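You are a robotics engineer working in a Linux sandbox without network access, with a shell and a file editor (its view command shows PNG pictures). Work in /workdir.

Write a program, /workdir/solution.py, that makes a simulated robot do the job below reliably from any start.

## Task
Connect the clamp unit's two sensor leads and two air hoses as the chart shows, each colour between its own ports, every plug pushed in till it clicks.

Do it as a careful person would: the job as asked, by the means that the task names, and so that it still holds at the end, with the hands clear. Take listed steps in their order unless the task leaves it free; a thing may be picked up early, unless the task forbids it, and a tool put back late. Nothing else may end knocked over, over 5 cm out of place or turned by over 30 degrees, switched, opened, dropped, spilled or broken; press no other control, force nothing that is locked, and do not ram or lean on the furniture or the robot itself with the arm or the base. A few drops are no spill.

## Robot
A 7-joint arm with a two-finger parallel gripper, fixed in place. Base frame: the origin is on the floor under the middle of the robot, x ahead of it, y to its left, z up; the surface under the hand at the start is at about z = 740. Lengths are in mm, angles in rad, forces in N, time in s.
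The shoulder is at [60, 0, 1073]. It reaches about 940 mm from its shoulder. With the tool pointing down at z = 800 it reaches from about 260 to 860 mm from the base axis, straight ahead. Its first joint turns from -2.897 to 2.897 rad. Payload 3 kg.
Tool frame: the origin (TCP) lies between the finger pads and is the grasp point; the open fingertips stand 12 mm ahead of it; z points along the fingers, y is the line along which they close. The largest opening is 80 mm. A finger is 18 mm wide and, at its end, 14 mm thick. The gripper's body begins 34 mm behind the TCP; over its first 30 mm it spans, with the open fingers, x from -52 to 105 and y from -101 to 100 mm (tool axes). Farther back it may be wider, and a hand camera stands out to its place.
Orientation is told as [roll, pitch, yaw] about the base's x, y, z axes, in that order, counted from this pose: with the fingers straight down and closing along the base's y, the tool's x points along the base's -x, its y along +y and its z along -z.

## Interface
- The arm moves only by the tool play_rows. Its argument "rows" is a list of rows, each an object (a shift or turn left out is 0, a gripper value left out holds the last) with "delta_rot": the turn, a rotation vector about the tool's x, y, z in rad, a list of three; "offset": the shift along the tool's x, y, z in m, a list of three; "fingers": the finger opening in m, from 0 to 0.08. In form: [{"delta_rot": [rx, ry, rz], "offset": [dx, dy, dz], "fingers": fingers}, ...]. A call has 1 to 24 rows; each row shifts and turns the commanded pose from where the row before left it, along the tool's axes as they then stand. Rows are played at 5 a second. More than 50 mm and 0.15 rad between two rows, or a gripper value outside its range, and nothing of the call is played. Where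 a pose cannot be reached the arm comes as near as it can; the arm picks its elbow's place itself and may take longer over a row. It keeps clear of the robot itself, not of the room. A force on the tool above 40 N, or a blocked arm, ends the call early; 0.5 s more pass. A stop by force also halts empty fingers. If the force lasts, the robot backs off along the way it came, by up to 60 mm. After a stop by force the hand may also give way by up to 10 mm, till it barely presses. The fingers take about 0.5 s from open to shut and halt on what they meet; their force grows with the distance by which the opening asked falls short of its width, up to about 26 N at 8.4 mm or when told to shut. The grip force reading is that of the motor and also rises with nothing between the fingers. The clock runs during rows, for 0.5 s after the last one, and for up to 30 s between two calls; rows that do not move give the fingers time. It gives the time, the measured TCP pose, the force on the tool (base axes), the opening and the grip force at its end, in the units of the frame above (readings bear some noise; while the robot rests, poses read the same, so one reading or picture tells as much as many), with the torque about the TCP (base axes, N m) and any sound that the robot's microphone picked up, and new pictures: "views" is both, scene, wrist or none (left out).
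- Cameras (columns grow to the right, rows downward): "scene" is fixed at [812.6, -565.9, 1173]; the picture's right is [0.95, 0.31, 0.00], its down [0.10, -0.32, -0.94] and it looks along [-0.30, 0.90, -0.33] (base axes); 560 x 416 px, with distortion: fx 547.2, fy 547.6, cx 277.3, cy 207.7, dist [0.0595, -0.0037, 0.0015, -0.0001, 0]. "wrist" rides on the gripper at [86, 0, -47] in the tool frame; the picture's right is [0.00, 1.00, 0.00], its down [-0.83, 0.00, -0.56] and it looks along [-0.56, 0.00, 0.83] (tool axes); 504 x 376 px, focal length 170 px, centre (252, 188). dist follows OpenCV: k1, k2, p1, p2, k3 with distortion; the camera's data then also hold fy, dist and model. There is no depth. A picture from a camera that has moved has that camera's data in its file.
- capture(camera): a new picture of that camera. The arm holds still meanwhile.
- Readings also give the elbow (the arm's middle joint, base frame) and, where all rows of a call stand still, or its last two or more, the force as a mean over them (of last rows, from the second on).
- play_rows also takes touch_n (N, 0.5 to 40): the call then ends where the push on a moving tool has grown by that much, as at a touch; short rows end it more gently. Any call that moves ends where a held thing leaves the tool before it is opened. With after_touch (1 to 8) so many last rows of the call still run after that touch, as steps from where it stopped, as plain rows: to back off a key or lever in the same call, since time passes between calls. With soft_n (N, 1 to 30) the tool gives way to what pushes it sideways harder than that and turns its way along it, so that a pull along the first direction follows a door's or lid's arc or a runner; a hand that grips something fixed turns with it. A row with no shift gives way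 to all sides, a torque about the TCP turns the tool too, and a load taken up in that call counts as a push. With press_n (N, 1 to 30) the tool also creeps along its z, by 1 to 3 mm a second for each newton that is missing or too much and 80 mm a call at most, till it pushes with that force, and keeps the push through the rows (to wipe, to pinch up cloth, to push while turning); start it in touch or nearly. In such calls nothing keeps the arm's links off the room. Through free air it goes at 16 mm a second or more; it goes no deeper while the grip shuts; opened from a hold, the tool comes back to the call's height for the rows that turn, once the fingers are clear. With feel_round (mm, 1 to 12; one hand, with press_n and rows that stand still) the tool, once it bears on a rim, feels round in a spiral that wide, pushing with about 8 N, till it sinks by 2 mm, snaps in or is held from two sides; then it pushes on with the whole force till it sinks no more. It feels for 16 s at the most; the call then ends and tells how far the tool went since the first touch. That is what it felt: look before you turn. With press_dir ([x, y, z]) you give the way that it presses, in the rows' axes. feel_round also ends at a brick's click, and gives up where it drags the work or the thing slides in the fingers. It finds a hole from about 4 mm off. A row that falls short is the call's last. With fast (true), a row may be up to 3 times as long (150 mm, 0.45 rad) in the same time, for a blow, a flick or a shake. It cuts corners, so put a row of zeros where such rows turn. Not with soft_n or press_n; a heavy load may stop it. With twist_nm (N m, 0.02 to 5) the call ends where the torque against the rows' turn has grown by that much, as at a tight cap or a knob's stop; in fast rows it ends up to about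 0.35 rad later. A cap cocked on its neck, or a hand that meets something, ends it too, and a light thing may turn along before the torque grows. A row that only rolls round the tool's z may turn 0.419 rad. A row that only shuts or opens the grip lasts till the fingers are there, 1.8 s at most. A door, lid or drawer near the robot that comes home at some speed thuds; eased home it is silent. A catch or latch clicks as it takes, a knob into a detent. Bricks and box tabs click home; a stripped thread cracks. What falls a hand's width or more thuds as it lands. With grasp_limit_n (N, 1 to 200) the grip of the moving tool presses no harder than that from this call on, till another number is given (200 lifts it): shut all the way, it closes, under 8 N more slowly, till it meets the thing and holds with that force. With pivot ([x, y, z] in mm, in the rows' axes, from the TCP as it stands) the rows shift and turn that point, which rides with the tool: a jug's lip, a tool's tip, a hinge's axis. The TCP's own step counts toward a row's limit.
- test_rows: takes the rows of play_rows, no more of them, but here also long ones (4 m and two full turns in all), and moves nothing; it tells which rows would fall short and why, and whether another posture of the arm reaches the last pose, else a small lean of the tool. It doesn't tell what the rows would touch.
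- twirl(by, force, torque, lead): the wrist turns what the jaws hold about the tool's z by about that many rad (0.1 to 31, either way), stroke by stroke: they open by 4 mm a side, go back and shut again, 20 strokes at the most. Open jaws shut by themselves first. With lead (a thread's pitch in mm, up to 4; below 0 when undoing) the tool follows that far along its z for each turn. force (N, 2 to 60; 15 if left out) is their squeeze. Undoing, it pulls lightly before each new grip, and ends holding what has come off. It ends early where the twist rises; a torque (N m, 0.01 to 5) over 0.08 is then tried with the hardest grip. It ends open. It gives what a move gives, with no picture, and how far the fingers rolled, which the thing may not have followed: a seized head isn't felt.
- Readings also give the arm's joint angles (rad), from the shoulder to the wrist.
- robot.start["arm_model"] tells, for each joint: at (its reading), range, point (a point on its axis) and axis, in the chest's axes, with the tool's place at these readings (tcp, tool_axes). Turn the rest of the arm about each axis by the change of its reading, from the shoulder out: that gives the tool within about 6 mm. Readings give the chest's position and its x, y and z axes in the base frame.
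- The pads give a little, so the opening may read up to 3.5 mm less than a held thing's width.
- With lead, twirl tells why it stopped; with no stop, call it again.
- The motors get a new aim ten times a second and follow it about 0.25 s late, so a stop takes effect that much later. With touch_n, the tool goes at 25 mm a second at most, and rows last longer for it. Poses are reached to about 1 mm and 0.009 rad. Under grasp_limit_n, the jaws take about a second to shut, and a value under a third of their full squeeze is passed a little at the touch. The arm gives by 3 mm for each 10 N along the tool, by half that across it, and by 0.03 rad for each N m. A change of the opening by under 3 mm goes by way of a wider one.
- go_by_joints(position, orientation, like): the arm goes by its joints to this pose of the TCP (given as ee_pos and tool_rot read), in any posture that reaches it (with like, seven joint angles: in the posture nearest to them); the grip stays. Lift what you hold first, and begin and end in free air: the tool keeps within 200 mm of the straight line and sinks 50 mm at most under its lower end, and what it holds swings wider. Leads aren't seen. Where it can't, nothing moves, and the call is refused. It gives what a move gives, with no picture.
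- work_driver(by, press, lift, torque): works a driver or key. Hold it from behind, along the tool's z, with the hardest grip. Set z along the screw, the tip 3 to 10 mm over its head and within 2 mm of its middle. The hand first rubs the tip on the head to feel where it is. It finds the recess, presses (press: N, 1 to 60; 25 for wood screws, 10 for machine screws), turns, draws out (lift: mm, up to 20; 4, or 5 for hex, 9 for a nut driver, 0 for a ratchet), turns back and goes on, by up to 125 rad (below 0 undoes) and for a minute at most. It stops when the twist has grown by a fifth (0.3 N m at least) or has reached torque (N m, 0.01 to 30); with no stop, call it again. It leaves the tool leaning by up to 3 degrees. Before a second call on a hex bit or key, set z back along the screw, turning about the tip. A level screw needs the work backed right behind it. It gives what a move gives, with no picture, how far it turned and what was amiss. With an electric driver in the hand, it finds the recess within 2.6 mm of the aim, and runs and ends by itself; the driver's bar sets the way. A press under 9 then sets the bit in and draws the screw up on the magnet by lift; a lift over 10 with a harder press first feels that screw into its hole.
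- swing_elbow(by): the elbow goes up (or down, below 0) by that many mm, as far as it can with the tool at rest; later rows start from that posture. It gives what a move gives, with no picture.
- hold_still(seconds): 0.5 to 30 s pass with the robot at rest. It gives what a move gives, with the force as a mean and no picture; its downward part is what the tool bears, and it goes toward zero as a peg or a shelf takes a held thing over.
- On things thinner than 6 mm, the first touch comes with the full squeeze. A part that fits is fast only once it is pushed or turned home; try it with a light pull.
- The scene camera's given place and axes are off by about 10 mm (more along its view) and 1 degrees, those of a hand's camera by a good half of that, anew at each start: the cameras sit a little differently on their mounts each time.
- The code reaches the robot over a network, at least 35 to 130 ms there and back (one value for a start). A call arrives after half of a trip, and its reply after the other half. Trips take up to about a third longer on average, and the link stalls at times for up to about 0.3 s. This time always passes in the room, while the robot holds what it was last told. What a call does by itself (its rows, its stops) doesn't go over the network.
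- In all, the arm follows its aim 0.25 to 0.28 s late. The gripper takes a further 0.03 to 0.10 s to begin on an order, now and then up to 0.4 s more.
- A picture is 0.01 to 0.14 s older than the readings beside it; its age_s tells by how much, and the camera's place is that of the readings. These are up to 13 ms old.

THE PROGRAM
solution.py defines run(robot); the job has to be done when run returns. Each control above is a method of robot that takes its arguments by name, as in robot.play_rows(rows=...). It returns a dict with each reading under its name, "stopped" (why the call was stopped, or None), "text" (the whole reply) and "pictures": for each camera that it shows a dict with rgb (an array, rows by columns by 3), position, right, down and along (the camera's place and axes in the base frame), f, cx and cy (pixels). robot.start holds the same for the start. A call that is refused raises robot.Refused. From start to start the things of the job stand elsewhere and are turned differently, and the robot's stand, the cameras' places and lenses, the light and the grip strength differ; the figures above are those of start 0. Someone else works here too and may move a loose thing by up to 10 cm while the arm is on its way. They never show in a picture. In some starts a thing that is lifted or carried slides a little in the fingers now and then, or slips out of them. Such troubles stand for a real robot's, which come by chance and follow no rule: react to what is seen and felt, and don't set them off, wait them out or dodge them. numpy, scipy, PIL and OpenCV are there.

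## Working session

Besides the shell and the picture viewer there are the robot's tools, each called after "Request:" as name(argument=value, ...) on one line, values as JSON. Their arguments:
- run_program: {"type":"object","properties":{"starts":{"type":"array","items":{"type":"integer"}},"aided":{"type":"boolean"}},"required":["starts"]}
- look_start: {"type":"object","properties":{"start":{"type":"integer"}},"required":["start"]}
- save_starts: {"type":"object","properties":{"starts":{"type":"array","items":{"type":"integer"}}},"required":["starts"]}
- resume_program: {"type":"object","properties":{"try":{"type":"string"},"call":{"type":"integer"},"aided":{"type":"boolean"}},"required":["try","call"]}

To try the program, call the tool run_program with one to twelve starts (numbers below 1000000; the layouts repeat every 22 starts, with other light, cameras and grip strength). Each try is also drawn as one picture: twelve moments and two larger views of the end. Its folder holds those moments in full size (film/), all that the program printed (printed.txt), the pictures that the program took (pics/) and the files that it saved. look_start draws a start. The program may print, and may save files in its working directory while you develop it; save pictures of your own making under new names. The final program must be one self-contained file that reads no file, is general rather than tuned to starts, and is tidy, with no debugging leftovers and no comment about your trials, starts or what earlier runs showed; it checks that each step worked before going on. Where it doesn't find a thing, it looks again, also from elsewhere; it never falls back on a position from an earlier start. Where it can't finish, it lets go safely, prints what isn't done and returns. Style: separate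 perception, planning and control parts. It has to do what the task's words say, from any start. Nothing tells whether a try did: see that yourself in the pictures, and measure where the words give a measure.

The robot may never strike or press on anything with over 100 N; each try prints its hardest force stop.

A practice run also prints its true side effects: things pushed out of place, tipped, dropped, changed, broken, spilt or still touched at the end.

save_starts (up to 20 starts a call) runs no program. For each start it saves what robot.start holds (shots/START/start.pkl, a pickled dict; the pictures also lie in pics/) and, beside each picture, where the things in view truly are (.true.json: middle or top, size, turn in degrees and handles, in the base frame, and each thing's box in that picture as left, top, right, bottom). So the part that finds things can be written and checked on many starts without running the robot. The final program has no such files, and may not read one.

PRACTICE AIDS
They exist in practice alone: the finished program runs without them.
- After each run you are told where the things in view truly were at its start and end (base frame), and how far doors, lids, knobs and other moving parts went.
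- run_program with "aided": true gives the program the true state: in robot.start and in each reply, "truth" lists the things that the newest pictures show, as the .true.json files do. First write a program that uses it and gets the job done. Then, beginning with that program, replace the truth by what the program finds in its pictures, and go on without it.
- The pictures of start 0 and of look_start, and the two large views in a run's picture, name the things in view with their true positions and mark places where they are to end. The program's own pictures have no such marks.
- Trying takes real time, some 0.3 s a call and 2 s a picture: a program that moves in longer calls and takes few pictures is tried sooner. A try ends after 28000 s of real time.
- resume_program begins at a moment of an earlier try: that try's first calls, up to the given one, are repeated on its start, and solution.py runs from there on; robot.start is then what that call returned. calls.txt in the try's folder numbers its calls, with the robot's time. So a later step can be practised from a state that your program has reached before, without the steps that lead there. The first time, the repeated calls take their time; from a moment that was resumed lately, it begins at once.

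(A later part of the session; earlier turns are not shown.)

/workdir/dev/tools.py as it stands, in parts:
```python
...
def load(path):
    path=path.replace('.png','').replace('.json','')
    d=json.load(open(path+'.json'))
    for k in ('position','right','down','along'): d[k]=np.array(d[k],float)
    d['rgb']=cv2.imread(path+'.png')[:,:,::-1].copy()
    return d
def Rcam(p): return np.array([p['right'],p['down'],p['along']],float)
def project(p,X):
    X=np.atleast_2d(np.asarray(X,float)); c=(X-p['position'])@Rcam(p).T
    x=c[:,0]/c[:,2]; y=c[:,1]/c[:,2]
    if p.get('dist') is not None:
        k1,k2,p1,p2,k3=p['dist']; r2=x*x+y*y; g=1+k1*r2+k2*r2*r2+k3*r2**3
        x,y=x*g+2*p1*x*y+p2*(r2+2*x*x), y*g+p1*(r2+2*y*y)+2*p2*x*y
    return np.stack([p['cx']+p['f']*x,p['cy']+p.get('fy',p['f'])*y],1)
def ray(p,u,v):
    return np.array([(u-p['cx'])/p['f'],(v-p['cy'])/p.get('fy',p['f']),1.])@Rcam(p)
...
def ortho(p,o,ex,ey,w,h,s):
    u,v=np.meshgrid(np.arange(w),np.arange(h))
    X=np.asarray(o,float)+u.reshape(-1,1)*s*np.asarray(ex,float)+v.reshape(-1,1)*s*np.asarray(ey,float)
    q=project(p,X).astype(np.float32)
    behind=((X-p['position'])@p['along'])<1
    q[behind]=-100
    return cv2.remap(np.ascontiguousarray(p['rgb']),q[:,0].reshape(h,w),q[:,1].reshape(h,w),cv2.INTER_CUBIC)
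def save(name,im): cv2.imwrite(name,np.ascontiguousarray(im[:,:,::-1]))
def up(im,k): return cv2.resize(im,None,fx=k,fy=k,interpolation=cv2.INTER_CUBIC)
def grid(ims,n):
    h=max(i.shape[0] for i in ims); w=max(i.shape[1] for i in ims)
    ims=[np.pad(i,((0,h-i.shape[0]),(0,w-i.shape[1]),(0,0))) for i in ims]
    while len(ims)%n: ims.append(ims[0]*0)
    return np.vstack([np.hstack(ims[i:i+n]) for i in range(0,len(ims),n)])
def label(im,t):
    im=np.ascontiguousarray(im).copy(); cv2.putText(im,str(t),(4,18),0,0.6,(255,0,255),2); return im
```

```bash
cd /workdir; cat runs/003_start0/printed.txt | cut -c1-420; ls runs/003_start0 runs/003_start0/pics; cat runs/003_start0/calls.txt | cut -c1-200
```

```text
time: 1.8
ee_pos: [557.4, 242.6, 950.5]
tool_rot: [0.004, -0.002, 0.838]
wrist_force: [0.3, 0.0, 0.4]
torque: [-0.01, 0.0, -0.03]
grip_width: 80.1
finger_force: 0.1
joint angles: [0.602, 0.173, -0.152, 2.183, 0.042, 0.787, -0.415]
elbow: [179.6, 66.0, 1370.6]
joints allow a turn about the tool's z of: [2.443, -3.316]
chest position: [-0.1, 0.0, 1073.0]
chest axes: [[1.0, 0.0, 0.0001], [0.0, 1.0, 0.0], [-0.0001, 0.0, 1.0]]
[556.5, 242.1, 879.3] [0.002, -0.003, 0.833] None [0.586, 0.305, -0.131, 2.217, 0.072, 0.621, -0.429]
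[473.9, 344.9, 828.3] [-0.002, -0.001, 0.838] None [0.792, 0.389, -0.091, 2.26, 0.072, 0.492, -0.192]
[524.9, 300.6, 829.9] [0.004, -0.002, 0.841] None [0.677, 0.417, -0.099, 2.206, 0.089, 0.52, -0.332]
[589.9, 240.7, 831.5] [0.0, -0.001, 0.841] None [0.545, 0.475, -0.115, 2.098, 0.099, 0.571, -0.483]
[649.2, 186.4, 830.6] [0.002, -0.002, 0.84] None [0.424, 0.559, -0.12, 1.953, 0.113, 0.635, -0.609]
[656.3, 193.5, 790.6] [0.002, -0.002, 0.841] None [0.417, 0.661, -0.105, 1.901, 0.12, 0.585, -0.606]
[624.8, 224.4, 788.8] [0.003, -0.004, 0.825] stopped in row 2: the force on the tool passed its limit at 40 N (the readings are from after the stop); the commanded pose is now the measured one [0.478, 0.623, -0.098, 1.979, 0.119, 0.545, -0.529]
[621.9, 225.3, 790.3] [0.012, 0.005, 0.783] stopped in row 2: the force on the tool passed its limit at 41 N (the readings are from after the stop); the commanded pose is now the measured one [0.483, 0.618, -0.099, 1.981, 0.129, 0.559, -0.492]
[619.7, 226.4, 790.4] [0.018, 0.003, 0.74] stopped in row 2: the force on the tool passed its limit at 44 N (the readings are from after the stop); the commanded pose is now the measured one [0.489, 0.614, -0.103, 1.986, 0.141, 0.559, -0.457]
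[615.6, 226.7, 793.0] [0.025, 0.023, 0.695] stopped in row 2: the force on the tool passed its limit at 47 N (the readings are from after the stop); the commanded pose is now the measured one [0.499, 0.607, -0.112, 1.986, 0.145, 0.585, -0.41]
[419.5, 421.7, 803.7] [0.019, 0.012, 0.882] None [0.848, 0.48, 0.014, 2.185, 0.024, 0.489, -0.042]
[419.4, 407.9, 794.4] [-0.004, -0.021, 1.585] stopped in row 8: the force on the tool passed its limit at 52 N (the readings are from after the stop); the commanded pose is now the measured one [0.682, 0.485, 0.148, 2.236, -0.141, 0.412, -0.642]
[438.7, 595.1, 803.6] [0.01, 0.007, -0.32] None [1.079, 0.829, -0.091, 1.539, 0.11, 0.77, 1.258]
[438.1, 595.9, 771.6] [0.007, -0.009, 1.254] None [0.831, 0.906, 0.206, 1.511, -0.225, 0.742, -0.127]
[355.6, 62.3, 796.8] [0.007, 0.01, -0.824] None [0.368, 0.08, -0.087, 2.991, 0.279, 0.072, 0.827]
[358.3, 61.9, 765.3] [0.009, -0.002, 0.748] None [0.14, 0.243, -0.019, 2.946, -0.286, -0.045, -0.342]
[{'name': 'yellow sensor lead', 'centre': [201.0, 440.0, 743.0], 'corners': [[284.0, 475.0, 747.0], [253.0, 514.0, 747.0], [139.0, 407.0, 742.0], [164.0, 380.0, 742.0]], 'top_z': 747.0}, {'name': 'yellow sensor plug', 'centre': [270.0, 527.0, 747.0], 'size': [14.0, 14.0, 48.0], 'yaw': -51.0, 'tilt': 90, 'foot_top_z': [740.0, 754.0]}, {'name': 'yellow sensor plug', 'centre': [301.0, 489.0, 747.0], 'size': [14.0, 14.0,
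runs/003_start0:
calls.txt
film
film.png
pics
printed.txt
solution.py

runs/003_start0/pics:
000_scene.json
000_scene.png
000_wrist.json
000_wrist.png
001_scene.json
001_scene.png
001_wrist.json
001_wrist.png
002_wrist.json
002_wrist.png
003_wrist.json
003_wrist.png
004_wrist.json
004_wrist.png
005_wrist.json
005_wrist.png
007_wrist.json
007_wrist.png
008_wrist.json
008_wrist.png
009_wrist.json
009_wrist.png
010_wrist.json
010_wrist.png
011_wrist.json
011_wrist.png
013_wrist.json
013_wrist.png
016_wrist.json
016_wrist.png
017_scene.json
017_scene.png
017_wrist.json
017_wrist.png
020_wrist.json
020_wrist.png
022_scene.json
022_scene.png
022_wrist.json
022_wrist.png
025_wrist.json
025_wrist.png
027_scene.json
027_scene.png
027_wrist.json
027_wrist.png
1 1.8 s play_rows
2 2.8 s play_rows
3 4.2 s play_rows
4 5.2 s play_rows
5 7.0 s play_rows
6 8.1 s play_rows
7 9.7 s play_rows
8 10.8 s play_rows
9 11.8 s play_rows
10 12.7 s play_rows
11 13.6 s play_rows
12 14.6 s play_rows
13 16.6 s play_rows
14 17.6 s play_rows
15 19.9 s play_rows
16 21.0 s play_rows
17 24.4 s play_rows
18 25.5 s play_rows
19 28.6 s play_rows
20 29.9 s play_rows
21 33.6 s play_rows
22 34.6 s play_rows
23 37.6 s play_rows
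```

View /workdir/runs/003_start0/film.png

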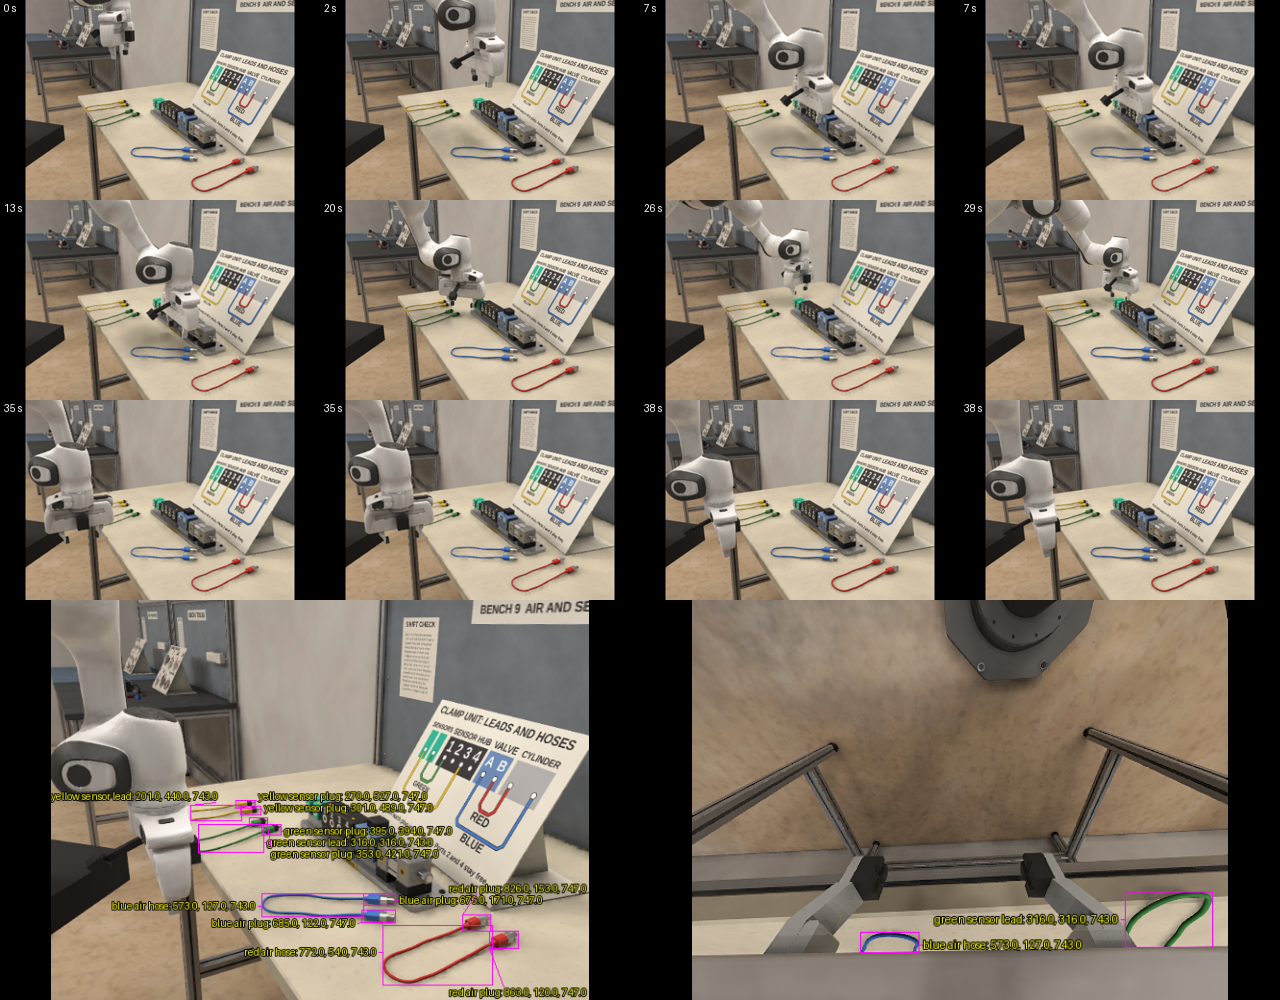

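```bash
cd /workdir; python3 -c "
import sys; sys.path.insert(0,'dev')
from tools import *
ims=[label(load(f'runs/003_start0/pics/{i:03d}_wrist')['rgb'],i) for i in [1,2,3,4,5,7,8,9,16]]
save('v/a.png',grid(ims,3))
"
```

```text
(no output)
```

View /workdir/v/a.png

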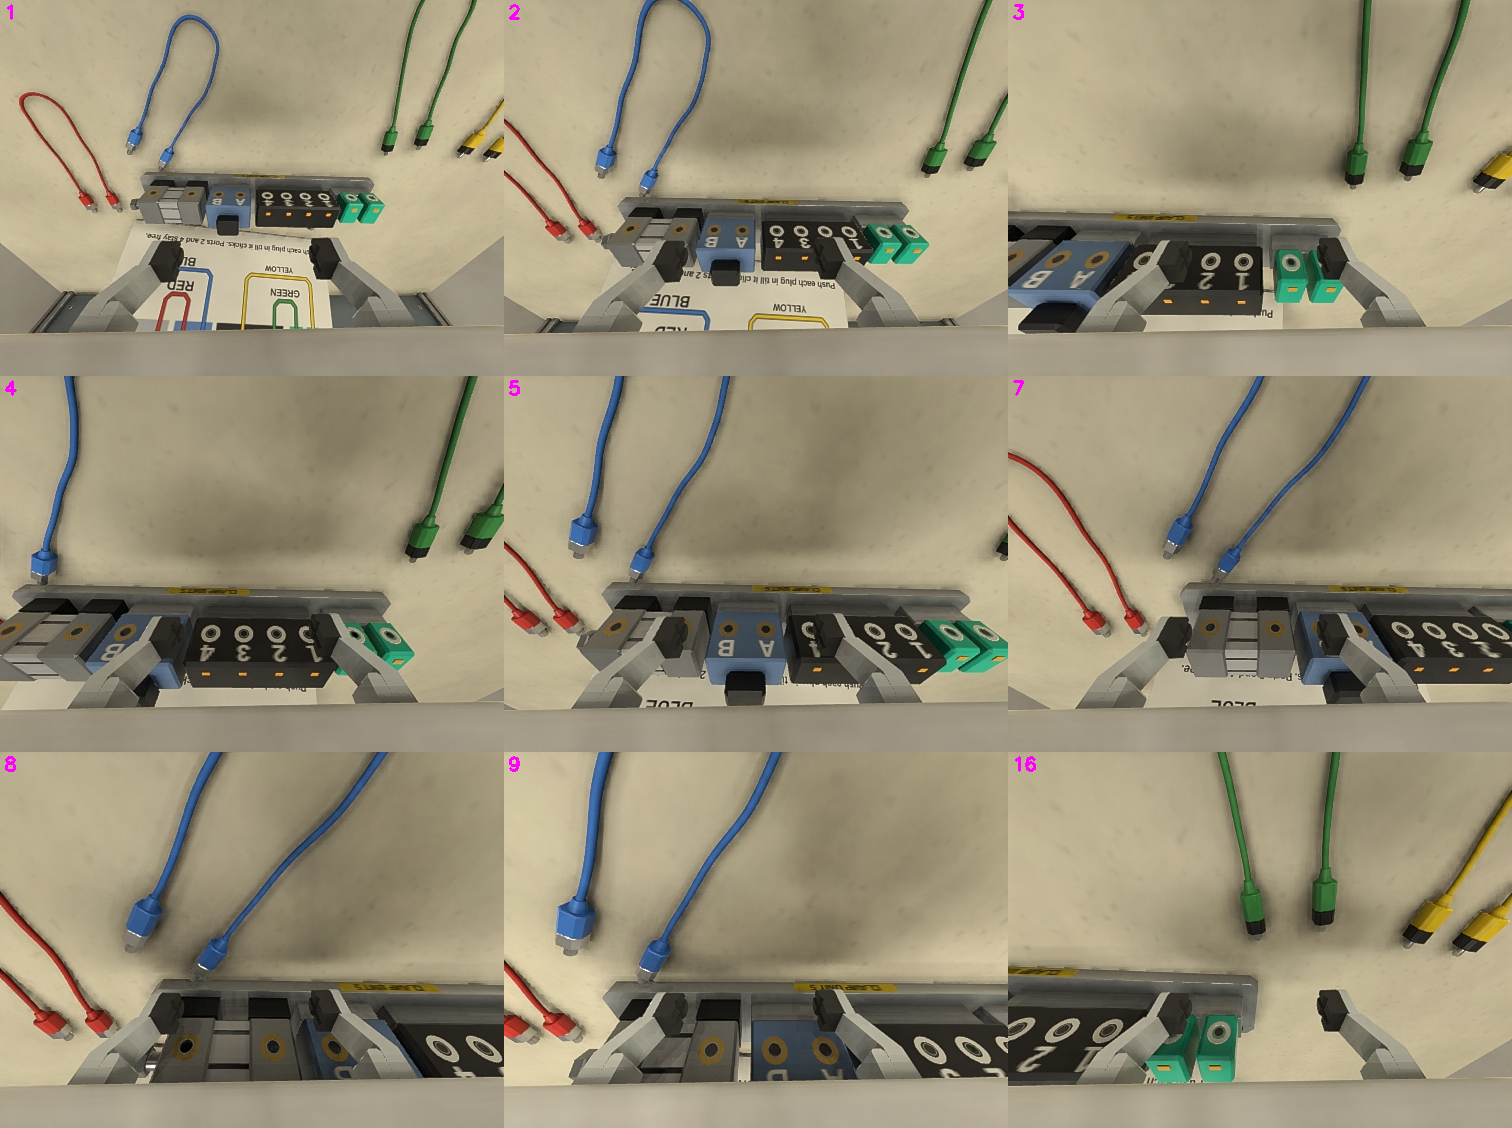

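```bash
cd /workdir; python3 -c "
import sys; sys.path.insert(0,'dev')
from tools import *
L=lambda i:load(f'runs/003_start0/pics/{i:03d}_wrist')['rgb']
ims=[up(L(16)[120:220,210:350],5),up(L(16)[130:230,364:504],5),up(L(9)[130:230,40:180],5),up(L(8)[130:230,100:240],5),up(L(16)[235:335,90:230],5),up(L(9)[235:335,190:330],5)]
save('v/a.png',grid(ims,2))
"
```

```text
(no output)
```

View /workdir/v/a.png

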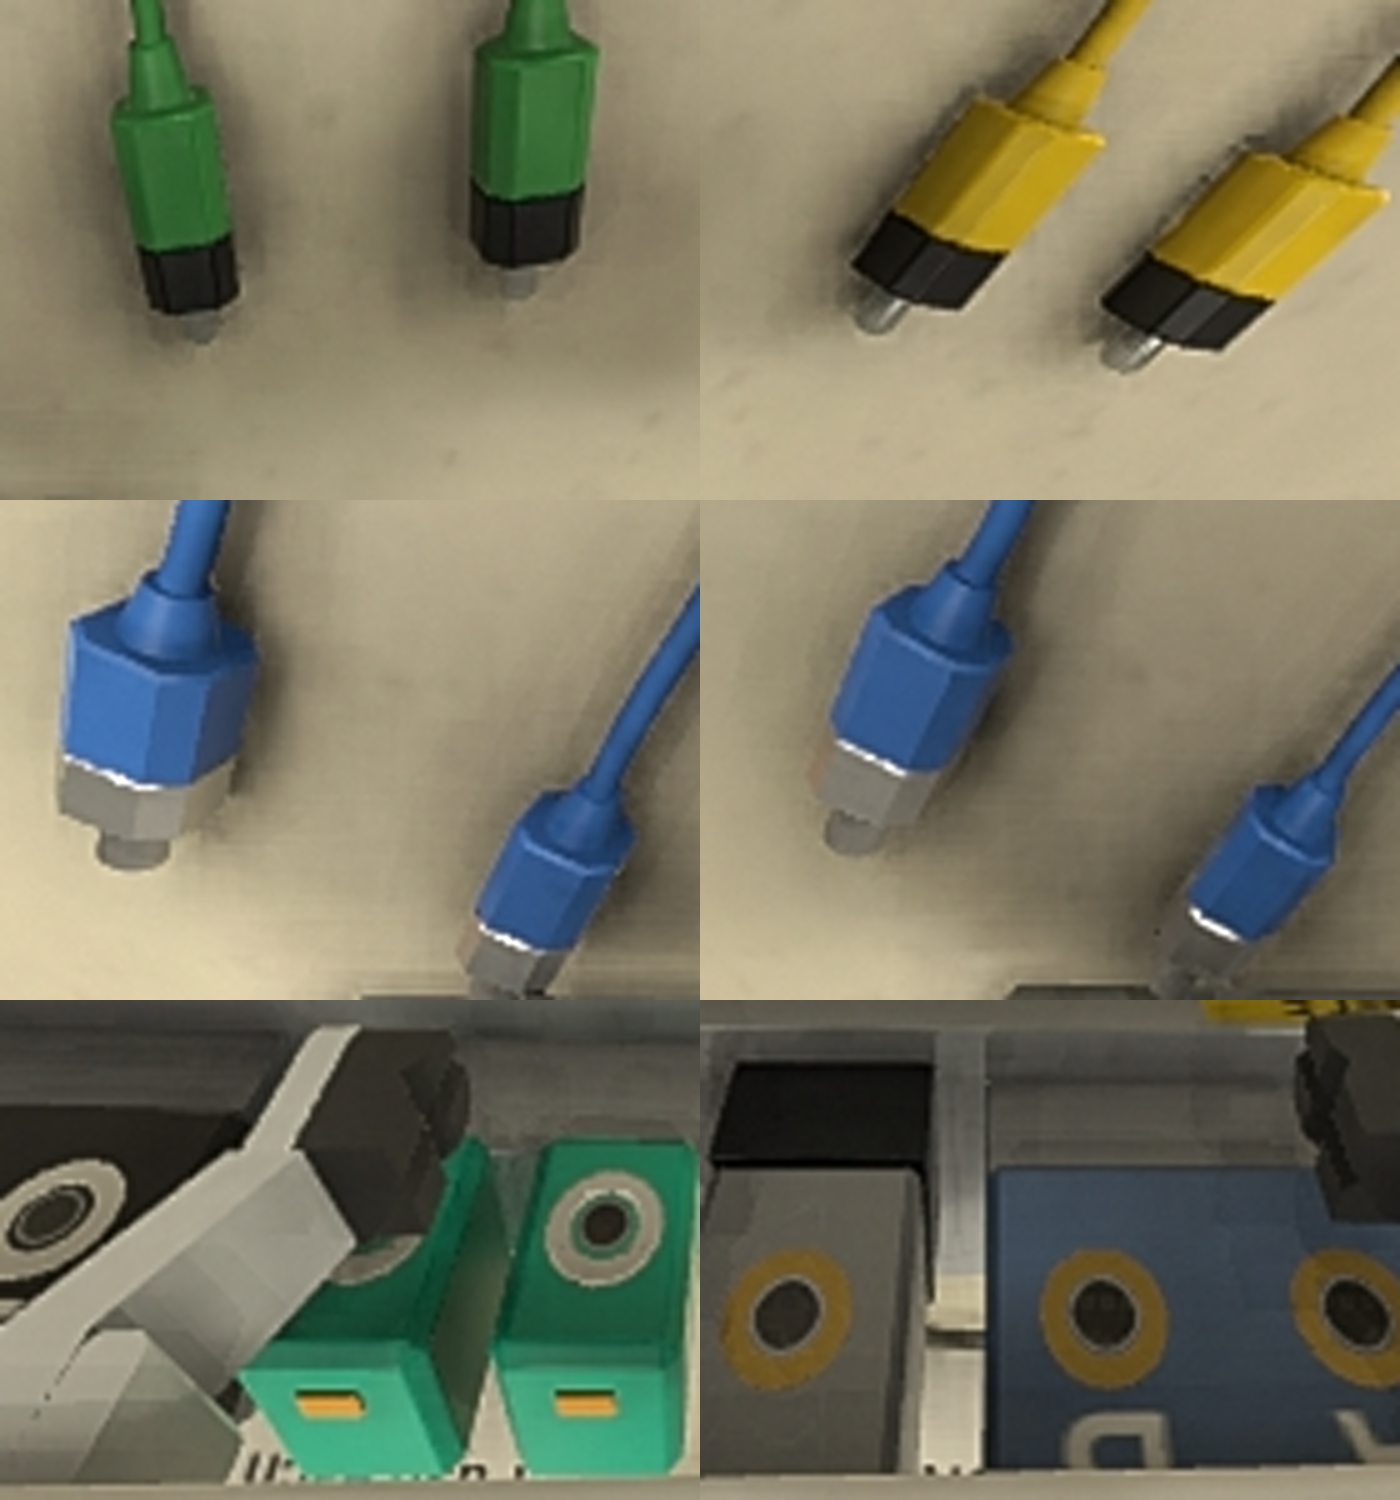

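```bash
cd /workdir; cat > dev/tri.py <<'EOF'
import sys; sys.path.insert(0,'dev')
from tools import *
P={i:load(f'runs/003_start0/pics/{i:03d}_wrist') for i in [1,2,3,4,5,7,8,9,16]}
obs={2:dict(c2=(124,229),c1=(177,229),B=(210,231),A=(238,231),h4=(272,231),h3=(297,231),h2=(321,231),h1=(345,231),s2=(380,231),s1=(404,231)),
4:dict(c2=(10,255),c1=(77,256),B=(124,256),h4=(211,257),h3=(244,257),h2=(276,257),h1=(308,258),s2=(355,258),s1=(389,259)),
1:dict(c2=(153,193),c1=(192,194),B=(219,195),A=(241,195),h4=(268,196),h3=(287,196),h2=(306,197),h1=(325,197),s2=(352,197),s1=(372,198)),
8:dict(c2=(186,294),c1=(273,295),h4=(443,297)),16:dict(s1=(211,280),h1=(100,280),h2=(55,278)),9:dict(c1=(207,298),B=(271,298),A=(321,298),h4=(426,298))}
pts={}
for k in obs[2]:
    A=np.zeros((3,3));b=np.zeros(3)
    for i,o in obs.items():
        if k in o:
            d=ray(P[i],*o[k]); d/=np.linalg.norm(d); M=np.eye(3)-np.outer(d,d); A+=M; b+=M@P[i]['position']
    pts[k]=np.linalg.solve(A,b)
t=pts['c2']-pts['s1']; t[2]=0; t/=np.linalg.norm(t); n=np.array([-t[1],t[0],0])
for k,v in pts.items(): print(k,v.round(1),round((v-pts['s1'])@t,1),round((v-pts['s1'])@n,1))
print(np.degrees(np.arctan2(n[1],n[0])))
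o=pts['s1']
save('v/a.png',grid([ortho(P[i],o-t*40+np.array([0,0,45]),t,[0,0,-1],1500,340,0.25) for i in [1,2,4,5]],1))
EOF
python3 dev/tri.py
```

```text
c2 [716.6 192.9 784.2] 346.0 0.0
c1 [673.  234.3 783.8] 285.9 -0.6
B [642.7 262.9 784.9] 244.2 -1.1
A [618.2 286.6 784. ] 210.1 -1.1
h4 [580.  309.6 790.4] 166.7 -11.2
h3 [566.3 336.9 783.6] 137.8 -1.1
h2 [545.3 358.9 783.2] 107.5 0.2
h1 [523.3 379.6 783.5] 77.3 -0.3
s2 [490.8 408.2 782.8] 34.0 -2.3
s1 [468.  433.5 782. ] 0.0 0.0
45.93729494593518
```

View /workdir/v/a.png

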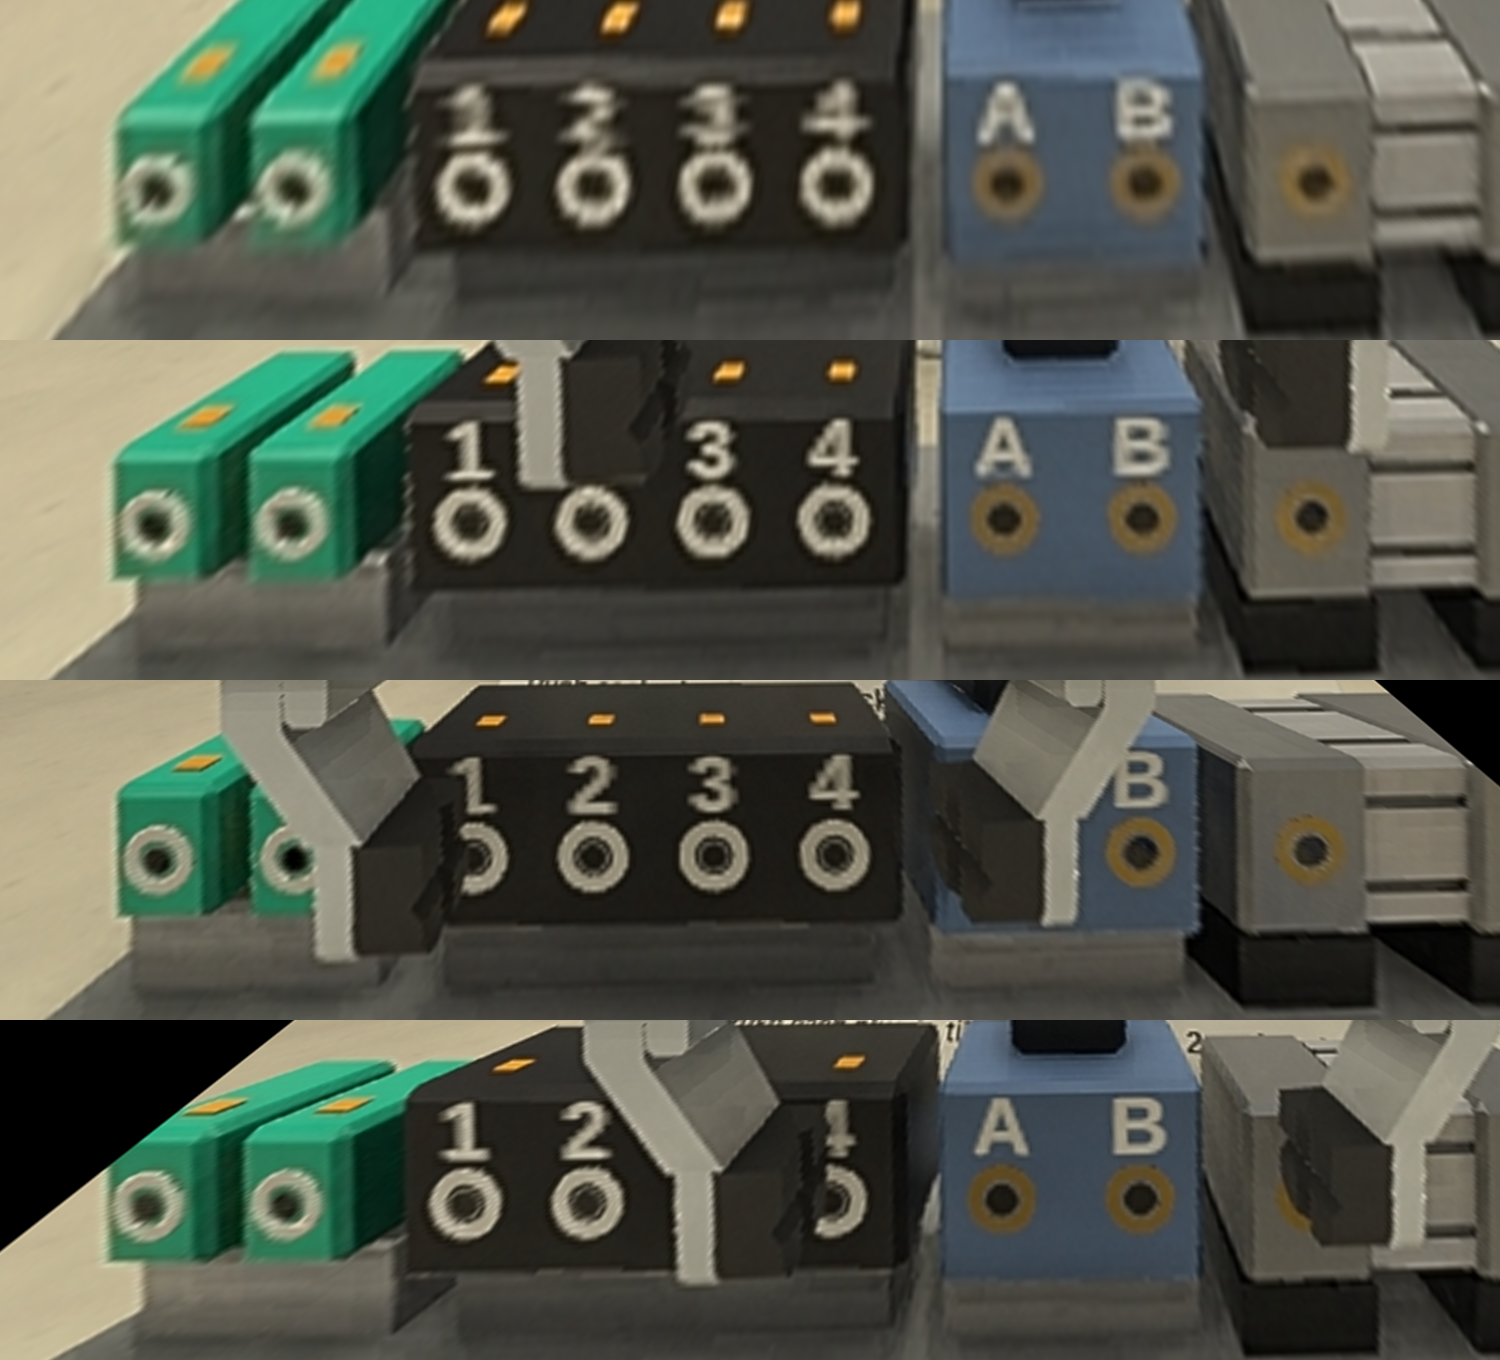

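```bash
cd /workdir; cat > dev/motion.py <<'EOF'
import numpy as np, pickle
from scipy.spatial.transform import Rotation as Rot
R0=np.diag([-1.,1.,-1.])
Z=np.array([0,0,1.])
def tool_R(yaw,pitch=0.,roll=0.):
    return Rot.from_euler('xyz',[roll,pitch,yaw]).as_matrix()@R0
def read_R(r): return Rot.from_euler('xyz',r['tool_rot']).as_matrix()@R0
LOG=[]
def dump(): pickle.dump(LOG,open('log.pkl','wb'))
def brief(r): return ' '.join(str(r.get(k)) for k in ['time','ee_pos','tool_rot','wrist_force','torque','grip_width','stopped'])+' '+str([l for l in r['text'].split('\n') if l.split(':')[0] not in ('time','ee_pos','tool_rot','wrist_force','torque','grip_width','finger_force','joint angles','elbow','chest position','chest axes',"joints allow a turn about the tool's z of")])
class Arm:
    def __init__(s,robot):
        s.robot=robot; s.last=robot.start
        s.sync()
    def sync(s):
        s.p=np.array(s.last['ee_pos'],float); s.R=read_R(s.last)
    def rows(s,p,R,step=45.,turn=0.14):
        rv=Rot.from_matrix(s.R.T@R).as_rotvec(); d=np.asarray(p,float)-s.p
        n=max(1,int(np.ceil(max(np.linalg.norm(d)/step,np.linalg.norm(rv)/turn))))
        out=[];Rk=s.R
        for i in range(n):
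            out.append({'offset':(Rk.T@d/n/1000).tolist(),'delta_rot':(rv/n).tolist()})
            Rk=Rk@Rot.from_rotvec(rv/n).as_matrix()
        return out
    def go(s,p,R=None,step=45.,fingers=None,views='none',hold=0,**kw):
        R=s.R if R is None else R
        rows=s.rows(p,R,step)+[{} for _ in range(hold)]
        if fingers is not None: rows[0]['fingers']=fingers/1000
        for i in range(0,len(rows),24):
            s.last=s.robot.play_rows(rows=rows[i:i+24],views=views if i+24>=len(rows) else 'none',**kw)
            if s.last['stopped']: break
        s.p=np.array(p,float); s.R=R
        if s.last['stopped']: s.sync()
        LOG.append(s.last)
        return s.last
EOF
cat dev/motion.py > solution.py; cat >> solution.py <<'EOF'
def run(robot):
    a=Arm(robot)
    yaw=np.radians(46); n=np.array([np.cos(yaw),np.sin(yaw),0]); t=np.array([n[1],-n[0],0])
    o=np.array([468,433.5,0.])
    a.go(o+t*170-n*80+Z*950,tool_R(yaw))
    for s,b,z,dy,pit,rol in [(170,70,880,0,0,0),(60,50,850,-35,0,0),(280,50,850,35,0,0),(170,60,840,0,-20,0),(170,40,880,0,20,0),(100,60,870,0,0,25),(240,60,870,0,0,-25),(120,70,820,0,0,0),(240,70,820,0,0,0)]:
        r=a.go(o+t*s-n*b+Z*z,tool_R(yaw+np.radians(dy),np.radians(pit),np.radians(rol)),views='wrist'); print(brief(r))
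        r=robot.capture(camera='wrist'); LOG.append(r); print(r['text'], r.keys())
        r=a.go(a.p,hold=4,views='wrist'); print(brief(r))
    for f in [60,40,14,0]:
        r=a.go(a.p,fingers=f,views='both'); print(brief(r))
    dump()
EOF
```

```text
(no output)
```

Request:
run_program(starts=[0], aided=true)

```text
start 0: the program ran to its end; ended at 35 s after 32 calls; force stops 0; side effects: none; picture: runs/004_start0/film.png
truly, at the start (base frame, mm): yellow sensor lead middle [201.0, 440.0, 743.0]; yellow sensor plug middle [270.0, 527.0, 747.0], turned -51.0 degrees; yellow sensor plug middle [301.0, 489.0, 747.0], turned -51.0 degrees; green sensor lead middle [316.0, 316.0, 743.0]; green sensor plug middle [353.0, 421.0, 747.0], turned -32.0 degrees; green sensor plug middle [395.0, 394.0, 747.0], turned -32.0 degrees; blue air hose middle [573.0, 127.0, 743.0]; blue air plug middle [676.0, 171.0, 747.0], turned -80.0 degrees; blue air plug middle [685.0, 122.0, 747.0], turned -80.0 degrees; red air hose middle [772.0, 54.0, 743.0]; red air plug middle [826.0, 153.0, 747.0], turned -42.0 degrees; red air plug middle [863.0, 120.0, 747.0], turned -42.0 degrees
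truly, at the end (base frame, mm): yellow sensor lead middle [201.0, 440.0, 743.0]; yellow sensor plug middle [270.0, 527.0, 747.0], turned -51.0 degrees; yellow sensor plug middle [301.0, 489.0, 747.0], turned -51.0 degrees; green sensor lead middle [316.0, 316.0, 743.0]; green sensor plug middle [353.0, 421.0, 747.0], turned -32.0 degrees; green sensor plug middle [395.0, 394.0, 747.0], turned -32.0 degrees; blue air hose middle [573.0, 127.0, 743.0]; blue air plug middle [676.0, 171.0, 747.0], turned -80.0 degrees; blue air plug middle [685.0, 122.0, 747.0], turned -80.0 degrees; red air hose middle [772.0, 54.0, 743.0]; red air plug middle [826.0, 153.0, 747.0], turned -42.0 degrees; red air plug middle [863.0, 120.0, 747.0], turned -42.0 degrees; wiring chart middle [795.0, 427.0, 873.0], turned -53.0 degrees
, 0.0] 80.1 None []
taken dict_keys(['stopped', 'text', 'taken', 'truth', 'pictures'])
12.3 [634.1, 202.9, 850.2] [0.002, 0.001, 1.412] [-0.4, 0.7, 0.0] [0.05, 0.0, 0.0] 80.1 None ['mean force: [-0.06, -0.12, -0.24]']
14.1 [548.6, 271.8, 839.2] [0.0, -0.351, 0.801] [0.5, 0.3, -0.8] [0.0, -0.04, 0.0] 80.1 None []
taken dict_keys(['stopped', 'text', 'taken', 'truth', 'pictures'])
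15.8 [548.6, 271.9, 839.2] [0.0, -0.349, 0.807] [-0.3, 0.4, 0.3] [0.02, 0.0, 0.03] 80.1 None ['mean force: [0.31, -0.03, 0.14]']
17.4 [563.4, 286.7, 880.1] [-0.003, 0.349, 0.801] [0.9, 0.6, 0.2] [-0.04, 0.08, 0.02] 80.1 None []
taken dict_keys(['stopped', 'text', 'taken', 'truth', 'pictures'])
19.0 [563.1, 286.9, 879.6] [-0.002, 0.349, 0.803] [-0.4, 0.3, 0.0] [0.01, 0.01, 0.02] 80.1 None ['mean force: [0.1, 0.24, 0.13]']
20.4 [497.4, 319.4, 869.9] [0.435, -0.003, 0.803] [0.4, 0.9, 1.0] [0.03, 0.02, 0.0] 80.1 None []
taken dict_keys(['stopped', 'text', 'taken', 'truth', 'pictures'])
22.1 [497.3, 319.3, 869.4] [0.436, 0.0, 0.801] [-0.1, -0.1, 0.2] [-0.03, 0.01, 0.01] 80.1 None ['mean force: [0.04, -0.33, 0.02]']
24.1 [599.5, 222.9, 870.0] [-0.435, 0.002, 0.806] [1.7, 0.8, 0.3] [-0.04, 0.0, -0.04] 80.1 None []
taken dict_keys(['stopped', 'text', 'taken', 'truth', 'pictures'])
25.7 [599.5, 222.8, 870.1] [-0.435, 0.002, 0.806] [0.5, -0.2, 0.4] [0.02, 0.0, 0.01] 80.1 None ['mean force: [-0.16, -0.08, -0.07]']
27.1 [504.6, 298.7, 820.0] [0.0, 0.0, 0.805] [0.2, 0.4, -0.5] [-0.01, -0.03, 0.0] 80.1 None []
taken dict_keys(['stopped', 'text', 'taken', 'truth', 'pictures'])
28.8 [504.9, 298.5, 819.9] [0.0, 0.0, 0.805] [-0.4, -1.1, 0.5] [0.03, -0.05, -0.01] 80.1 None ['mean force: [0.04, -0.09, 0.17]']
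29.9 [592.7, 216.9, 820.3] [0.004, 0.002, 0.806] [-0.4, 0.7, 0.2] [0.0, -0.02, -0.03] 80.1 None []
taken dict_keys(['stopped', 'text', 'taken', 'truth', 'pictures'])
31.6 [592.9, 216.2, 820.0] [0.0, 0.0, 0.804] [0.0, -0.5, 0.3] [0.01, -0.01, -0.01] 80.1 None ['mean force: [-0.04, 0.12, 0.01]']
32.4 [592.9, 216.2, 820.0] [0.0, 0.0, 0.804] [0.3, -0.8, -0.3] [-0.02, -0.03, -0.01] 60.0 None ['mean force: [-0.32, -0.07, -0.15]']
33.4 [592.9, 216.2, 820.0] [0.0, 0.0, 0.804] [-0.2, 0.4, -0.8] [-0.01, 0.01, 0.0] 40.1 None ['mean force: [-0.01, -0.16, -0.01]']
34.4 [592.9, 216.2, 820.0] [0.0, 0.0, 0.804] [-0.5, 1.3, 0.1] [-0.03, 0.02, 0.02] 14.1 None ['mean force: [-0.07, 0.02, 0.34]']
35.4 [592.9, 216.2, 820.0] [0.0, 0.0, 0.804] [0.2, 0.0, 0.1] [0.0, 0.01, 0.01] 0.0 None ['mean force: [0.01, 0.31, 0.1]']
```

```bash
cd /workdir; cat > dev/ba0.py <<'EOF'
import sys; sys.path.insert(0,'dev')
from tools import *
from motion import *
from scipy.optimize import least_squares
L=pickle.load(open('runs/004_start0/log.pkl','rb'))
views=[r for r in L if r.get('pictures') and 'wrist' in r['pictures']]
for r in views[:9]:
    p=r['pictures']['wrist']
    if 'ee_pos' in r:
        R=read_R(r); print((R.T@(p['position']-r['ee_pos'])).round(2),(R.T@p['along']).round(4),(R.T@p['right']).round(4),p['age_s'])
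    print('     ',p['position'],p['along'])
pics=[r['pictures']['wrist'] for r in views][:27]
S=np.array([0,34,78,108,138,168,210,244,286,346.])
def corr(p,d):
    q=dict(p); C=Rcam(p); q['position']=p['position']+d[:3]@C; C=Rot.from_rotvec(d[3:6]).as_matrix()@C
    q['right'],q['down'],q['along']=C; q['f']=p['f']*(1+d[6]); return q
def frame(u):
    n=np.array([np.cos(u[3]),np.sin(u[3]),0]); return u[:3],np.array([n[1],-n[0],0]),n
def ring(p,c,t,brass,rng):
    s=0.25; h=int((11+rng)/s)
    q=project(p,c)[0]
    if not(12<q[0]<492 and 12<q[1]<320): return None
    im=ortho(p,c-t*h*s+Z*h*s,t,-Z,2*h+1,2*h+1,s).astype(np.float32)
    ch=(im[...,0]-im[...,2]) if brass else im[...,0]
    k=int(10.5/s); y,x=np.mgrid[-k:k+1,-k:k+1]*s; r=np.hypot(x,y)
    ro,ri=(8.4,4.6) if brass else (9,5.4)
    T=cv2.GaussianBlur(((r<ro)&(r>ri)).astype(np.float32),(0,0),2)
    m=cv2.matchTemplate(ch,T,cv2.TM_CCOEFF_NORMED,mask=(r<10.5).astype(np.float32))
    j,i=np.unravel_index(np.argmax(m),m.shape)
    if not(0<i<m.shape[1]-1 and 0<j<m.shape[0]-1) or m[j,i]<0.85: return None
    sub=lambda a,b,c:(a-c)/(2*(a-2*b+c))
    dx=(i+sub(*m[j,i-1:i+2])-(h-k))*s; dy=(j+sub(*m[j-1:j+2,i])-(h-k))*s
    return project(p,c+t*dx-Z*dy)[0],m[j,i]
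for name,sel in [('first',pics[0::3]),('capture',pics[1::3]),('held',pics[2::3])]:
  d=np.zeros(7);u=np.array([468,433.5,783,np.radians(46)]);dp=np.zeros((10,3))
  for it,rng in enumerate([9,4,2]):
    o,t,n=frame(u);obs=[]
    for a,p in enumerate(sel):
        q=corr(p,d)
        for k in range(10):
            f=ring(q,o+t*(S[k]+dp[k,0])+n*dp[k,1]+Z*dp[k,2],t,k>5,rng)
            if f: obs.append((a,k,f[0],f[1]))
    def res(x):
        o,t,n=frame(x[7:11]);dp=x[11:].reshape(10,3);Q=[corr(p,x[:7]) for p in sel]
        return np.concatenate([project(Q[a],o+t*(S[k]+dp[k,0])+n*dp[k,1]+Z*dp[k,2])[0]-uv for a,k,uv,_ in obs]+[dp.ravel()*0.05])
    s=least_squares(res,np.r_[d,u,dp.ravel()],loss='soft_l1',f_scale=0.3,x_scale='jac');d,u,dp=s.x[:7],s.x[7:11],s.x[11:].reshape(10,3)
  e=s.fun[:-30].reshape(-1,2)
  print(name,len(obs),'rms',np.sqrt((e**2).mean()).round(3),d.round(4),u.round(4))
  print(dp.T.round(2))
  for a in range(len(sel)):
    m=[i for i,o in enumerate(obs) if o[0]==a]; print('   ',a,len(m),e[m].mean(0).round(2),e[m].std(0).round(2),end=';')
  print()
EOF
python3 dev/ba0.py; python3 -c "
import sys; sys.path.insert(0,'dev')
from tools import *
L=pickle.load(open('runs/004_start0/log.pkl','rb'))
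print(L[-1]['truth'][-1])
V=[r['pictures']['wrist']['rgb'] for r in L if r.get('pictures') and 'wrist' in r['pictures']]
save('v/a.png',grid(V[0:27:3]+V[28:31],4))
"
```

```text
[ 85.     0.46 -47.9 ] [-0.56    0.001   0.8285] [ 8.e-04  1.e+00 -7.e-04] 0.029
      [482.4 203.7 927.3] [ 0.389   0.4028 -0.8285]
      [482.2 203.8 927.1] [ 0.3886  0.4027 -0.8288]
[ 85.07   0.7  -47.8 ] [-5.602e-01  4.000e-04  8.284e-01] [-4.e-04  1.e+00 -7.e-04] 0.025
      [481.9 203.9 927. ] [ 0.3888  0.4033 -0.8284]
[ 85.83   0.43 -47.7 ] [-0.5603  0.0013  0.8283] [ 1.e-03  1.e+00 -9.e-04] 0.052
      [392.3 338.4 896.6] [ 0.5506  0.1038 -0.8283]
      [392.3 338.4 896.6] [ 0.5506  0.1036 -0.8283]
[ 85.85   0.5  -47.7 ] [-0.56    0.0009  0.8285] [ 1.e-04  1.e+00 -9.e-04] 0.048
      [392.3 338.2 896.6] [ 0.5502  0.1045 -0.8285]
[ 8.498e+01 -5.000e-02 -4.773e+01] [-0.5623  0.0023  0.827 ] [ 5.0e-04  1.0e+00 -2.5e-03] 0.051
      [621.2 118.9 897.9] [ 0.0817  0.5547 -0.8281]
      [621.2 118.8 898.1] [ 0.0821  0.5545 -0.8281]
[ 8.480e+01 -1.000e-02 -4.792e+01] [-0.5615  0.003   0.8275] [ 0.0011  0.9999 -0.0028] 0.041
      [620.8 119.2 898.2] [ 0.0841  0.5543 -0.8281]
first 47 rms 0.185 [ 3.8556e+00  2.8531e+00 -9.0051e+00 -6.6000e-03 -5.0000e-03 -1.6800e-02
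  8.0000e-04] [463.4274 433.5518 791.5935   0.7921]
[[ 0.57  0.59  0.2   0.07 -0.06 -0.06 -0.03 -0.02  0.15 -1.43]
 [ 0.67  0.42 -0.49 -0.52 -0.4  -0.18  0.02  0.    0.14  0.35]
 [ 0.64  0.55  0.75  0.56  0.27 -0.04 -0.26 -0.44 -0.81 -1.25]]
    0 7 [ 0.1  -0.06] [0.06 0.13];    1 6 [0.13 0.1 ] [0.15 0.09];    2 5 [0.04 0.02] [0.06 0.07];    3 8 [-0.3  -0.02] [0.16 0.18];    4 2 [ 0.02 -0.15] [0.04 0.09];    5 4 [ 0.09 -0.2 ] [0.06 0.18];    6 5 [0.05 0.33] [0.09 0.26];    7 5 [-0.03  0.02] [0.04 0.05];    8 5 [ 0.01 -0.04] [0.07 0.02];
capture 45 rms 0.122 [ 4.7623e+00  1.8985e+00 -8.6400e+00 -8.0000e-04  1.2000e-03 -1.6100e-02
 -1.9000e-03] [4.636346e+02 4.336760e+02 7.919717e+02 7.879000e-01]
[[-0.    0.04  0.22  0.22  0.15  0.11  0.27  0.32  0.29 -1.7 ]
 [ 0.    0.11  0.12 -0.02 -0.19 -0.08 -0.12  0.02  0.12  0.04]
 [-0.    0.1  -0.13 -0.09 -0.04 -0.05  0.12  0.06 -0.05  0.08]]
    0 7 [-0.03  0.04] [0.08 0.05];    1 4 [-0.04 -0.01] [0.05 0.04];    2 4 [ 0.09 -0.26] [0.1  0.08];    3 8 [-0.03 -0.07] [0.12 0.05];    4 2 [-0.17  0.27] [0.02 0.05];    5 4 [ 0.18 -0.11] [0.09 0.09];    6 5 [-0.01  0.13] [0.1  0.03];    7 5 [-0.05  0.08] [0.03 0.04];    8 6 [0.04 0.01] [0.05 0.04];
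held 47 rms 0.124 [ 4.9952e+00  2.0319e+00 -9.0885e+00  6.0000e-04  1.0000e-03 -1.7400e-02
  2.1000e-03] [4.639284e+02 4.342798e+02 7.922480e+02 7.861000e-01]
[[ 0.    0.24  0.32  0.29  0.25  0.2   0.2   0.2   0.12 -1.92]
 [ 0.    0.28 -0.06 -0.15 -0.19 -0.1   0.09  0.09  0.03  0.01]
 [-0.    0.14  0.01 -0.02 -0.11 -0.06  0.12  0.05 -0.06 -0.07]]
    0 8 [ 0.06 -0.01] [0.06 0.08];    1 4 [0.05 0.1 ] [0.02 0.04];    2 5 [ 0.02 -0.23] [0.05 0.1 ];    3 8 [0.03 0.05] [0.05 0.09];    4 2 [-0.09  0.09] [0.01 0.04];    5 5 [-0.03 -0.14] [0.02 0.09];    6 5 [-0.03  0.23] [0.04 0.1 ];    7 5 [-0.1   0.09] [0.04 0.06];    8 5 [ 0.01 -0.15] [0.05 0.12];
{'name': 'wiring chart', 'centre': [795.0, 427.0, 873.0], 'size': [420.0, 193.0, 265.0], 'yaw': -53.0, 'tilt': 0, 'foot_top_z': [740.0, 1005.0]}
```

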